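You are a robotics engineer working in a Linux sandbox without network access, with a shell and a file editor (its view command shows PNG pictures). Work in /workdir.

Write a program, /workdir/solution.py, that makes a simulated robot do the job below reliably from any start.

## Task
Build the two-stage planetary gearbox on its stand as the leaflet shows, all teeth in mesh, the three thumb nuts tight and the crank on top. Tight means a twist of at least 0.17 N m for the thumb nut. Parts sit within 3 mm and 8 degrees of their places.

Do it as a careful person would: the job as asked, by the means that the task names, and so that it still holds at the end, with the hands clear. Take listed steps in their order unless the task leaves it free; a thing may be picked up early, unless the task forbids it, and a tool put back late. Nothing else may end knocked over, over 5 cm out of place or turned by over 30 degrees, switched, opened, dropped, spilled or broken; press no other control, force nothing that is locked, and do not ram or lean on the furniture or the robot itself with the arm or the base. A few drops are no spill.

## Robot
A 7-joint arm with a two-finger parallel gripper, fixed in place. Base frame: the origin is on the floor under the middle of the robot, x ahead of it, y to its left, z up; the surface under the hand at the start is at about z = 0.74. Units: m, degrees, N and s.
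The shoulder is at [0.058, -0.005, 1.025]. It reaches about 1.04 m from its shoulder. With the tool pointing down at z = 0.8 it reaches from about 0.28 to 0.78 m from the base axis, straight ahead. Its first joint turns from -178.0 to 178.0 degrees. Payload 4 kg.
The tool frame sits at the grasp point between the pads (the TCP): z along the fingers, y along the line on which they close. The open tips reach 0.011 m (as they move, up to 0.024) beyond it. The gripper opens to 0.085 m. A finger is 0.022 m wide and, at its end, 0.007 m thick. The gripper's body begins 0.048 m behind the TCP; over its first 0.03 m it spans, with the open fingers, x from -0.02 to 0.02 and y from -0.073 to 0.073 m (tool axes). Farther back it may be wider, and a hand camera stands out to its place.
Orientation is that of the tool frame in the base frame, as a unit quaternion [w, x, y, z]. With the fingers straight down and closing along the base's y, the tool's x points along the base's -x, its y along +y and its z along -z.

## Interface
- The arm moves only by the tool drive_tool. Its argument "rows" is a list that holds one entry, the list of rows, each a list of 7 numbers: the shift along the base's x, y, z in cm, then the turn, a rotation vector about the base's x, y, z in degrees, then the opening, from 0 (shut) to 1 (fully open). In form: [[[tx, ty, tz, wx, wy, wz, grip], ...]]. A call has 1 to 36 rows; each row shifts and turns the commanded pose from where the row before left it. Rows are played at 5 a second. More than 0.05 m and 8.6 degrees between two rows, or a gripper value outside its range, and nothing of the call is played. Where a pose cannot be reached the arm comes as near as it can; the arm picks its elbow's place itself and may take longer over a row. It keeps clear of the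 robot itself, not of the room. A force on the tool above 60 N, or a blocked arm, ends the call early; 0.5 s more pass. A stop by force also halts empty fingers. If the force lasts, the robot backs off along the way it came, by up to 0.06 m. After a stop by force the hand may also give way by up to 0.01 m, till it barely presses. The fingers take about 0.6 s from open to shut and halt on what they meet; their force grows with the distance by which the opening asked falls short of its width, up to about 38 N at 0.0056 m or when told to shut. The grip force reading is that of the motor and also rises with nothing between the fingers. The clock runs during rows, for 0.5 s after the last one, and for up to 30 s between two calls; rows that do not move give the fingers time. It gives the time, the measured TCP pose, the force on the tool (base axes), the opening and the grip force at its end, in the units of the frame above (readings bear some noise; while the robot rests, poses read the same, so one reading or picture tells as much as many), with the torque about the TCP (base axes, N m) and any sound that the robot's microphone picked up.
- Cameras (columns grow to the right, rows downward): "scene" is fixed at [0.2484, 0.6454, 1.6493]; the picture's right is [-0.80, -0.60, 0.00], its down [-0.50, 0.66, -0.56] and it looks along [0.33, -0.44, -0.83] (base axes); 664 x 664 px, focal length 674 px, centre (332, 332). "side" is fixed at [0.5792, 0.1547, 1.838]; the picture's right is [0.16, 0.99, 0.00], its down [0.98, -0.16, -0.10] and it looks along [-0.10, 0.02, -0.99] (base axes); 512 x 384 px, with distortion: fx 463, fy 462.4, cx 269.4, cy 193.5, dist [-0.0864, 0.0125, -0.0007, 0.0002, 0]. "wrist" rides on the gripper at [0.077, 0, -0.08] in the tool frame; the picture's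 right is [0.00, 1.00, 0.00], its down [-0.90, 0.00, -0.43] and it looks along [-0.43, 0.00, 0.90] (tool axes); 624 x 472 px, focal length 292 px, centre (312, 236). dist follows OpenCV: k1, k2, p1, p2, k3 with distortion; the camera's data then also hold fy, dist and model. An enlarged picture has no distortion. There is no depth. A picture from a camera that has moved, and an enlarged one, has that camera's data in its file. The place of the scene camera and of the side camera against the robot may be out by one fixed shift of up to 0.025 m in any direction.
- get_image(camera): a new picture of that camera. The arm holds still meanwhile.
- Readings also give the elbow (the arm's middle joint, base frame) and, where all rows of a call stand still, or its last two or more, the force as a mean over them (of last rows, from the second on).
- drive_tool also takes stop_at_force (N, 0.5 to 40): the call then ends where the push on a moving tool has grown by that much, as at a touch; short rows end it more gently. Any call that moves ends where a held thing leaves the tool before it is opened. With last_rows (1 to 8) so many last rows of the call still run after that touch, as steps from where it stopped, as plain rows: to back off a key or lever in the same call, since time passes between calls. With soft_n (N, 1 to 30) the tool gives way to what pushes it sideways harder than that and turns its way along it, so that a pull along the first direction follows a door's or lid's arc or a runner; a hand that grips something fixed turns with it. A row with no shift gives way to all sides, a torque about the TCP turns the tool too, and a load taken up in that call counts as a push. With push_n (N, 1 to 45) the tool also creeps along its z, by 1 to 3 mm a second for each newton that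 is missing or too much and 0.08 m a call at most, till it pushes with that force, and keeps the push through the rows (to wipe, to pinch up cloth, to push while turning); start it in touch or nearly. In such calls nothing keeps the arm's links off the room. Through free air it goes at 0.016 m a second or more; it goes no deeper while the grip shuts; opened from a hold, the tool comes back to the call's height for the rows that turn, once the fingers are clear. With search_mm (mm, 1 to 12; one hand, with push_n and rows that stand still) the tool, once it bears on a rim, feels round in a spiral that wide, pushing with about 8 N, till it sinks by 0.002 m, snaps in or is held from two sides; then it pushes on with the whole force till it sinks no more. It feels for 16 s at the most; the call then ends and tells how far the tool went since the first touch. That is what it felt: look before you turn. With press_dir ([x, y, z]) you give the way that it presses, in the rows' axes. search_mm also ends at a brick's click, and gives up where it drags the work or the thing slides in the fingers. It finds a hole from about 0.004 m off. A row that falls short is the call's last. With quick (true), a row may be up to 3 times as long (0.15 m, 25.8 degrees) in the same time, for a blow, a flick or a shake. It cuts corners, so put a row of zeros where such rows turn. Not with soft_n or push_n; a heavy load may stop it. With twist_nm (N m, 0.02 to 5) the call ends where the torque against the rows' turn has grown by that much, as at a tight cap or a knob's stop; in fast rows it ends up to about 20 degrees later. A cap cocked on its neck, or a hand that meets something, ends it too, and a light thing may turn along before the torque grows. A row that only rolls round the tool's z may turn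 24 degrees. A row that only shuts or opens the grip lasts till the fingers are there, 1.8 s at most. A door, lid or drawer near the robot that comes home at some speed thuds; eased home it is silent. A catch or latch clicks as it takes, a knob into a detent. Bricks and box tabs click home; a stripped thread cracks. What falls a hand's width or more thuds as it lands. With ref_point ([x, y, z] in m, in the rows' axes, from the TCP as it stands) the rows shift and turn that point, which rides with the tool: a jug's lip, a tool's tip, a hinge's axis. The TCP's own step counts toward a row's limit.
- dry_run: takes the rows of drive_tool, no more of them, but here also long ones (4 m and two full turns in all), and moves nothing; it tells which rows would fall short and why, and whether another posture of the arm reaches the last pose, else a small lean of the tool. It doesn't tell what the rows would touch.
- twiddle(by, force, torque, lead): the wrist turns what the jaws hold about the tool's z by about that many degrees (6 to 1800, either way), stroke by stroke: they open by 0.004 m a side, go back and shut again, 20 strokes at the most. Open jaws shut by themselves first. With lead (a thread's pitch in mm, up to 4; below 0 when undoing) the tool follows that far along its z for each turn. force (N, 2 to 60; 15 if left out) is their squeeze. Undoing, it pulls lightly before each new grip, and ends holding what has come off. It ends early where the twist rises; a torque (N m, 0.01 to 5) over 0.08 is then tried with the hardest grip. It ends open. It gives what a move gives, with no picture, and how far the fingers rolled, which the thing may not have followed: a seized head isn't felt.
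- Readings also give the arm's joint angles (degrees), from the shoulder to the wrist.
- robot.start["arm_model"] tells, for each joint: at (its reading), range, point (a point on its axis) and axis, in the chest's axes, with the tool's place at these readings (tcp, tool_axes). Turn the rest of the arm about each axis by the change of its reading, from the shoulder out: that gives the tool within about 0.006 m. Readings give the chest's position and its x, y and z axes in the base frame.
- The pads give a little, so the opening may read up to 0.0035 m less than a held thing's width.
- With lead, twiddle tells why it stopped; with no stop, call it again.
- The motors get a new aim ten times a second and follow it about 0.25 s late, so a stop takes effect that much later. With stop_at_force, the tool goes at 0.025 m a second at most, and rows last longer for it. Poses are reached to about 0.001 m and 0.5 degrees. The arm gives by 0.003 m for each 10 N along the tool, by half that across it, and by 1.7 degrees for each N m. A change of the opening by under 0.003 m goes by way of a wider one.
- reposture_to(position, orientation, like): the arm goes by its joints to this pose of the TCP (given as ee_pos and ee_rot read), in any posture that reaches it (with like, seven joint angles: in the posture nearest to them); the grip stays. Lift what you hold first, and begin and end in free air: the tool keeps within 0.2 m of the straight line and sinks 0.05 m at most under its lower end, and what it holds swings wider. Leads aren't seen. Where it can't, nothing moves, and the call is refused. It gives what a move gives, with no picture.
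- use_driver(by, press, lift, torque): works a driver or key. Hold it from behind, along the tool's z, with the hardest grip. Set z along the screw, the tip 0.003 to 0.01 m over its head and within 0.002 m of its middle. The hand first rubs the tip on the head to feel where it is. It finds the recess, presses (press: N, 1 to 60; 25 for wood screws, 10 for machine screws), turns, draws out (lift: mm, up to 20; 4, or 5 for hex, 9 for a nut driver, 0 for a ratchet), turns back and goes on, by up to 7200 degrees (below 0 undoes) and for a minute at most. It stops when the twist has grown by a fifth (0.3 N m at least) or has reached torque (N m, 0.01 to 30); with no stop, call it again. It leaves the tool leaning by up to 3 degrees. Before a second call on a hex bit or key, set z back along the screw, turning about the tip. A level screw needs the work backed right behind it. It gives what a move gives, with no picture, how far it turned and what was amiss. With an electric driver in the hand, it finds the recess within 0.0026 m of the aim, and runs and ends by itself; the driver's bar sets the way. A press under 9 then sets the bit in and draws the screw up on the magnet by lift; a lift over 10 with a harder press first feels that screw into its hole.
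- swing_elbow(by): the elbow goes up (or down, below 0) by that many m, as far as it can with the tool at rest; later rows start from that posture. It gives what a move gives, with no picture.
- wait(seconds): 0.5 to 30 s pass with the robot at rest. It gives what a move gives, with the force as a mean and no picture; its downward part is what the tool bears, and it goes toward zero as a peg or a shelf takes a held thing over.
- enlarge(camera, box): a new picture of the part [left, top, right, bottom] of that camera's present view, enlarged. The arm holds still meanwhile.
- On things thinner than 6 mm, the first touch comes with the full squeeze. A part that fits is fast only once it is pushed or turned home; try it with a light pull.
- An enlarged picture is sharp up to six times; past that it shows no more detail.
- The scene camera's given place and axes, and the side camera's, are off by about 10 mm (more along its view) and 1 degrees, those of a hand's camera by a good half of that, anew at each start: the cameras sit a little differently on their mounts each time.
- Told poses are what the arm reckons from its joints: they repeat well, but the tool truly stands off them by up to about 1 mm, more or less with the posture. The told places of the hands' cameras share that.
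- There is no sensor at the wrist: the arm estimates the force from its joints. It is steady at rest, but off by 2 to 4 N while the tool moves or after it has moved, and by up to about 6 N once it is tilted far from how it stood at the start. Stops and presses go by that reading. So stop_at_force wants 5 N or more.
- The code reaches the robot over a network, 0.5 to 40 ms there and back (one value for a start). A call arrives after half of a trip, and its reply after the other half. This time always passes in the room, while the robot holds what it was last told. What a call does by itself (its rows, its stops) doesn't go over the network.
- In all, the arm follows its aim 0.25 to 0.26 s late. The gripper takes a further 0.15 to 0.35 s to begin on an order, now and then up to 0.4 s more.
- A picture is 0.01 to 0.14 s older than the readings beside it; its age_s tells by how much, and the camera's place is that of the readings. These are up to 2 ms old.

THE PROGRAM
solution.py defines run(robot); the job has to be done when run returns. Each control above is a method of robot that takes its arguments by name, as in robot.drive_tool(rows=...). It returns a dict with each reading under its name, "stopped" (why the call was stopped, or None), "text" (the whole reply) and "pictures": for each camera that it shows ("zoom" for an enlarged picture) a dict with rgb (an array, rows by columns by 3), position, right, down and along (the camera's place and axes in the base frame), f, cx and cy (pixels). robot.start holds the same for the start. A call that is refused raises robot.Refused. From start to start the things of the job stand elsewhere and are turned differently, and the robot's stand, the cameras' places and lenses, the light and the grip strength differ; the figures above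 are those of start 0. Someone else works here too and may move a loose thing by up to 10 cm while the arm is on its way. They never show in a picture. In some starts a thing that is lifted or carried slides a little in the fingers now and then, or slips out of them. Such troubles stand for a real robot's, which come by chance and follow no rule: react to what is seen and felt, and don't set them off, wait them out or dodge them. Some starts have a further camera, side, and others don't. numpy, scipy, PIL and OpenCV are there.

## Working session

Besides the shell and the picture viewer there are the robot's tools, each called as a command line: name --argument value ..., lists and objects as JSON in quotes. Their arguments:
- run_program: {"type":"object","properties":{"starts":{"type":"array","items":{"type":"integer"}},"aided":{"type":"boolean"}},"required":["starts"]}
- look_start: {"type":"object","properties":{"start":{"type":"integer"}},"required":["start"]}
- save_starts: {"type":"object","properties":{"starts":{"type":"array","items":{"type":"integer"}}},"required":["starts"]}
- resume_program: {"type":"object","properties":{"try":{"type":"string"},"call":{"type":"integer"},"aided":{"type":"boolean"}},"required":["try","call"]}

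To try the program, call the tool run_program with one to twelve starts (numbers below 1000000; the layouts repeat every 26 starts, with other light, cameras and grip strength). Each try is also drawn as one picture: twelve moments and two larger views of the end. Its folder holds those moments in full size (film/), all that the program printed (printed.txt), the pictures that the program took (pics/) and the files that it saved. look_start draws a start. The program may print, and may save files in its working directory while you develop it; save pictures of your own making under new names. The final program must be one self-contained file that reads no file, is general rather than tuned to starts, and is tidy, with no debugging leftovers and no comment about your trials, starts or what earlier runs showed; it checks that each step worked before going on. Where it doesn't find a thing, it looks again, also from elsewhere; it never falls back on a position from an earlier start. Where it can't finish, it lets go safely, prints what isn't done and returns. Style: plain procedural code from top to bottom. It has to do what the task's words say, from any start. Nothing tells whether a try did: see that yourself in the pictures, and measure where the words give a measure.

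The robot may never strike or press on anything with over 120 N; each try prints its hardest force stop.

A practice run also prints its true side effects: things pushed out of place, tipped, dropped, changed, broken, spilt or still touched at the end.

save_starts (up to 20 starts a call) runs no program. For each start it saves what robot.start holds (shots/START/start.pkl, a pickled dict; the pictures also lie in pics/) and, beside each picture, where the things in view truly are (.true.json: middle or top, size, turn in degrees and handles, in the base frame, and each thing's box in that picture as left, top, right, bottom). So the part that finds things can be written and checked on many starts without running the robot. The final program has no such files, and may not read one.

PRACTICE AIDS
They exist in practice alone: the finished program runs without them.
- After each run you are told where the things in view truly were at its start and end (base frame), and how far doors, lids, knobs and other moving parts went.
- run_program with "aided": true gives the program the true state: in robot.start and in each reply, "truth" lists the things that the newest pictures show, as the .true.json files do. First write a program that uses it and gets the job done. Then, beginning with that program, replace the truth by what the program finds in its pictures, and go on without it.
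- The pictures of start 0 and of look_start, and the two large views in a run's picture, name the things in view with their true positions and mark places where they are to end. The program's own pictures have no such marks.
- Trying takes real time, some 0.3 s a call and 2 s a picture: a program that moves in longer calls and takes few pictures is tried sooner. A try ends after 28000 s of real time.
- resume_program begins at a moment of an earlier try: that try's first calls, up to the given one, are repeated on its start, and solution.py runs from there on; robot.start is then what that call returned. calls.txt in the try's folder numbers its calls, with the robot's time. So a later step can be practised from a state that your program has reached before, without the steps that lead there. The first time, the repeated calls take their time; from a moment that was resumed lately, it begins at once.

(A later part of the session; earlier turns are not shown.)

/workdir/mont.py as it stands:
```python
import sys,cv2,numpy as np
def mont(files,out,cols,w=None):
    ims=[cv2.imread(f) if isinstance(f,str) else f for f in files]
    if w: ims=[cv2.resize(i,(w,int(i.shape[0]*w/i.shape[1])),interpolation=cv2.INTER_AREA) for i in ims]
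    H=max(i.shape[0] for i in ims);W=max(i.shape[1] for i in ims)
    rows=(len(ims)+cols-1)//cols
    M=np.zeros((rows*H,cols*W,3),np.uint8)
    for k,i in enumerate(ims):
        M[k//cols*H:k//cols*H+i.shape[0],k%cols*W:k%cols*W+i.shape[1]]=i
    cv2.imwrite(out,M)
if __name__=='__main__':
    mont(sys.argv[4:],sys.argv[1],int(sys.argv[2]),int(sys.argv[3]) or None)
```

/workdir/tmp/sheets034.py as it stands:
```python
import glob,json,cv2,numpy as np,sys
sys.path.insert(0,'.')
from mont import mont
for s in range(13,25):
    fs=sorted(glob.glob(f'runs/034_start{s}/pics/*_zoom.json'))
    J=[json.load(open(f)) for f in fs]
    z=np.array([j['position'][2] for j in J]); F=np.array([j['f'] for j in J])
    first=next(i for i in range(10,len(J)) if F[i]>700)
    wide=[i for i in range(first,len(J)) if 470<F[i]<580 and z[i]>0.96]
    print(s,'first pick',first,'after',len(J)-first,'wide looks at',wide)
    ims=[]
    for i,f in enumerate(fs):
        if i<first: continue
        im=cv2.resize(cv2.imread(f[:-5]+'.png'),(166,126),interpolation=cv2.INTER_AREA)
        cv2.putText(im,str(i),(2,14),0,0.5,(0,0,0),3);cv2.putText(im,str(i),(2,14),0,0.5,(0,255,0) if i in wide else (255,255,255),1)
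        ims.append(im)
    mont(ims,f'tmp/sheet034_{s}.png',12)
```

View /workdir/runs/035_start25/film.png

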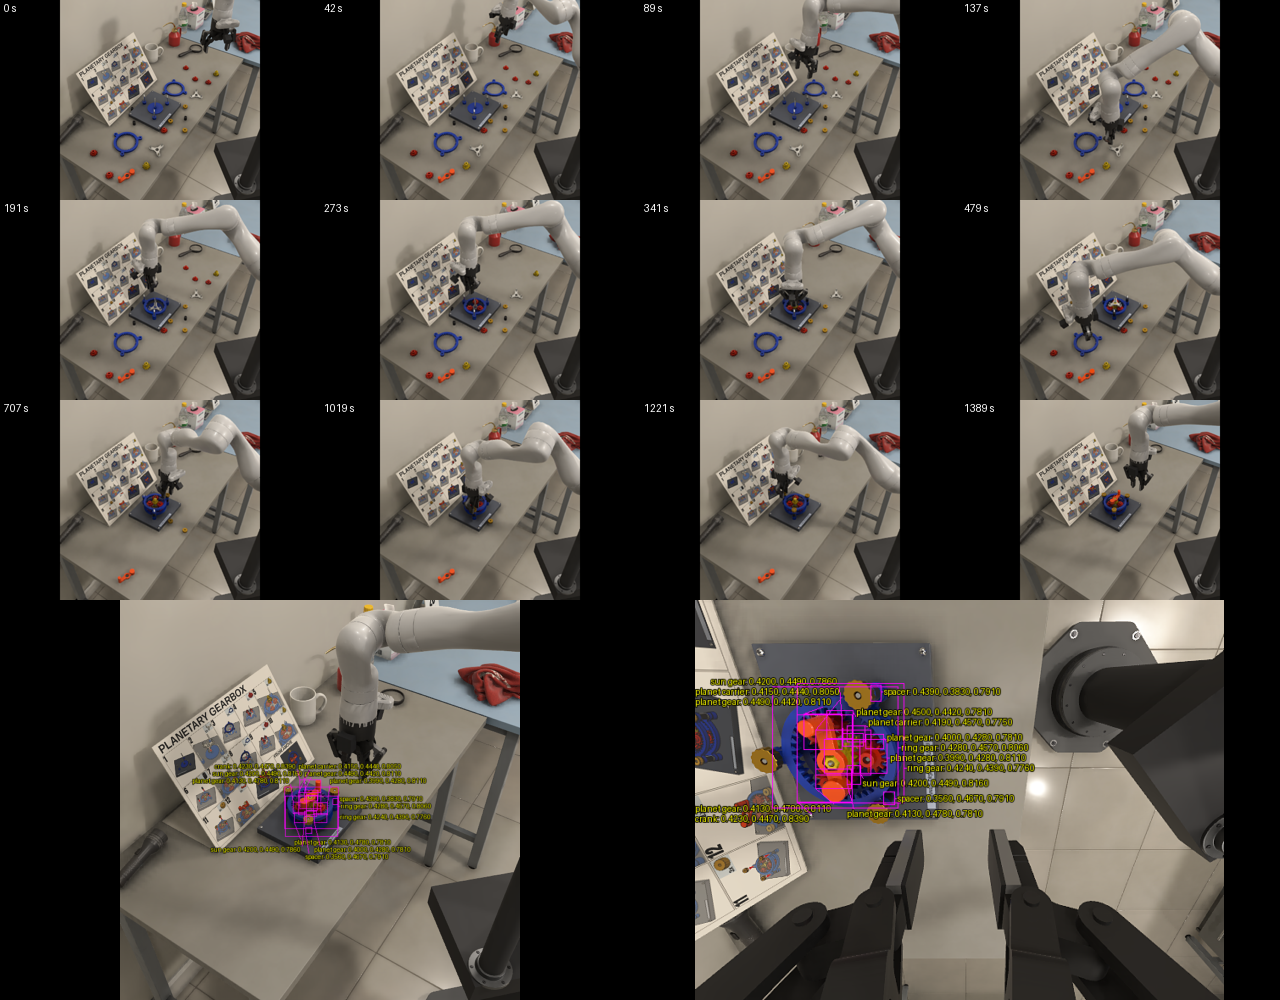

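```bash
cd /workdir; sed -e 's/range(13,25)/[25]/; s#runs/034_#runs/035_#' tmp/sheets034.py > tmp/sheets035.py; python3 tmp/sheets035.py; md5sum solution.py runs/035_start25/solution.py
```

```text
25 first pick 33 after 91 wide looks at [34, 57, 67, 73, 85, 111, 122]
501e81672bdd99f016b06abd49288387  solution.py
501e81672bdd99f016b06abd49288387  runs/035_start25/solution.py
```

View /workdir/tmp/sheet034_25.png

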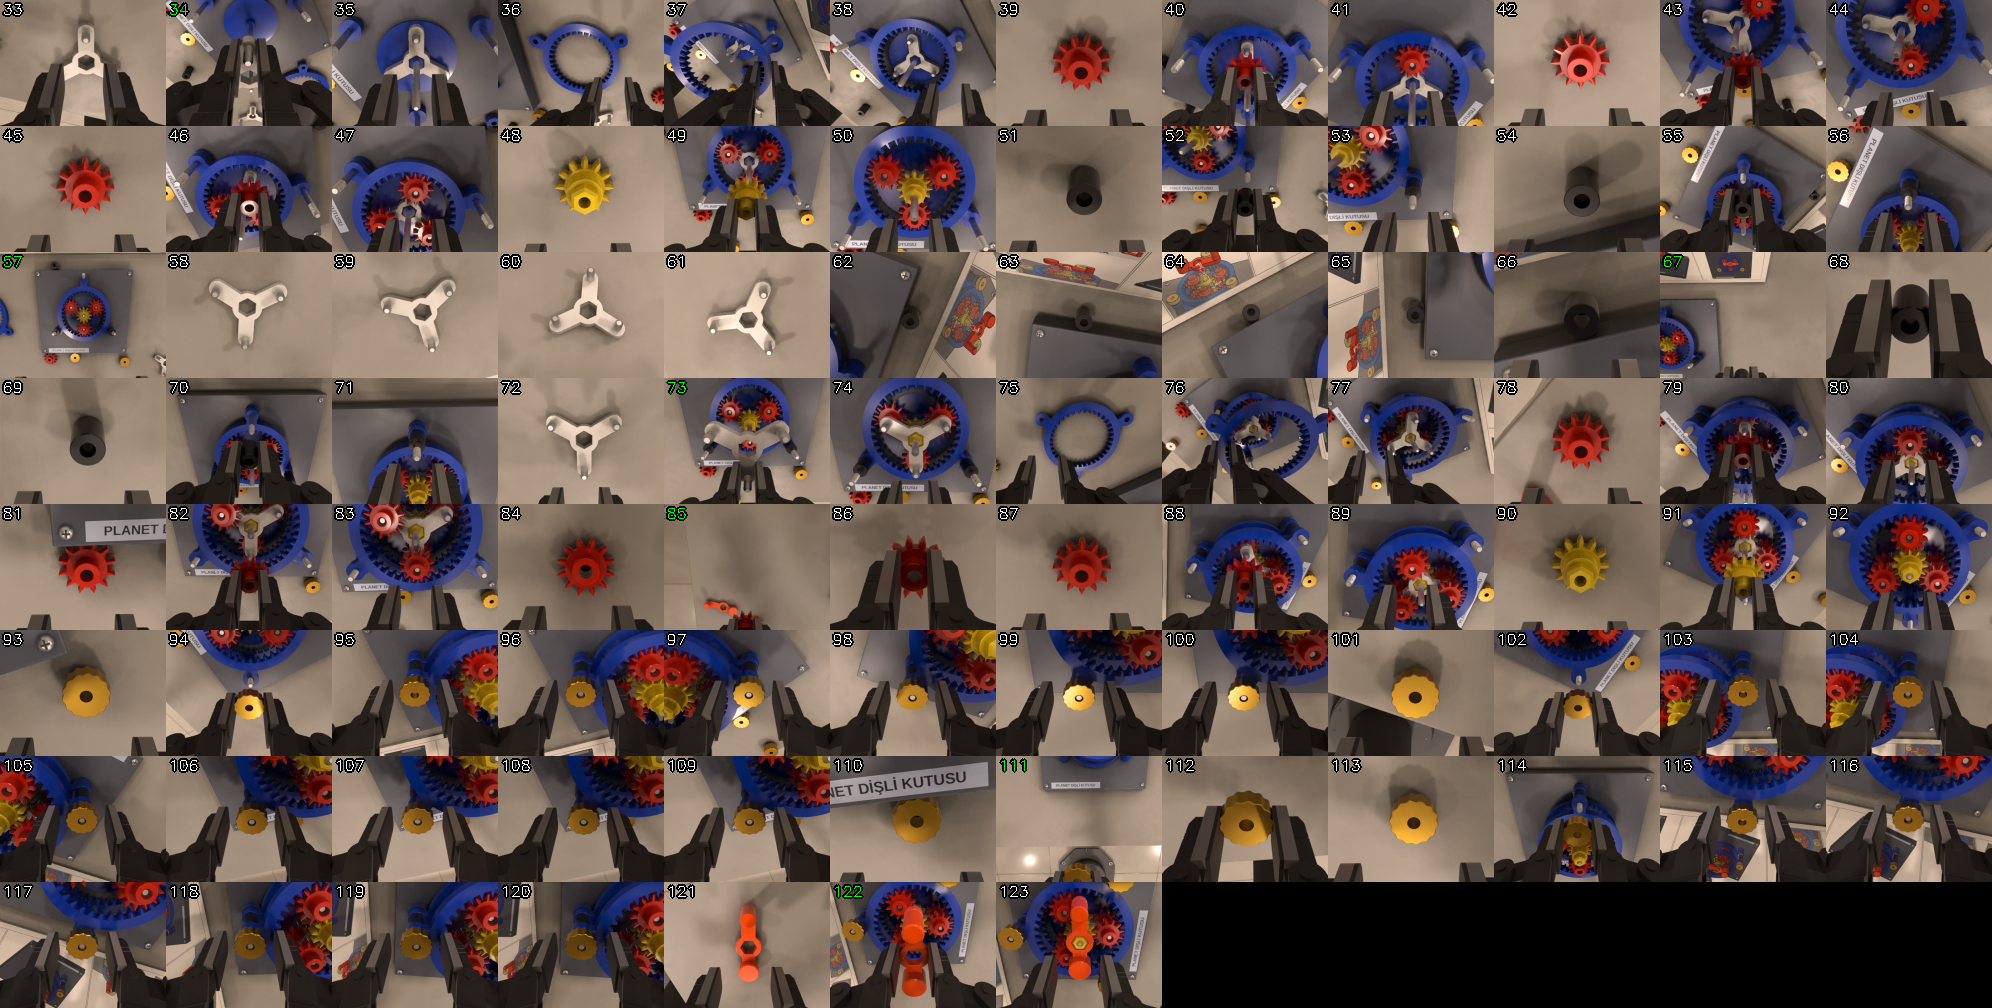

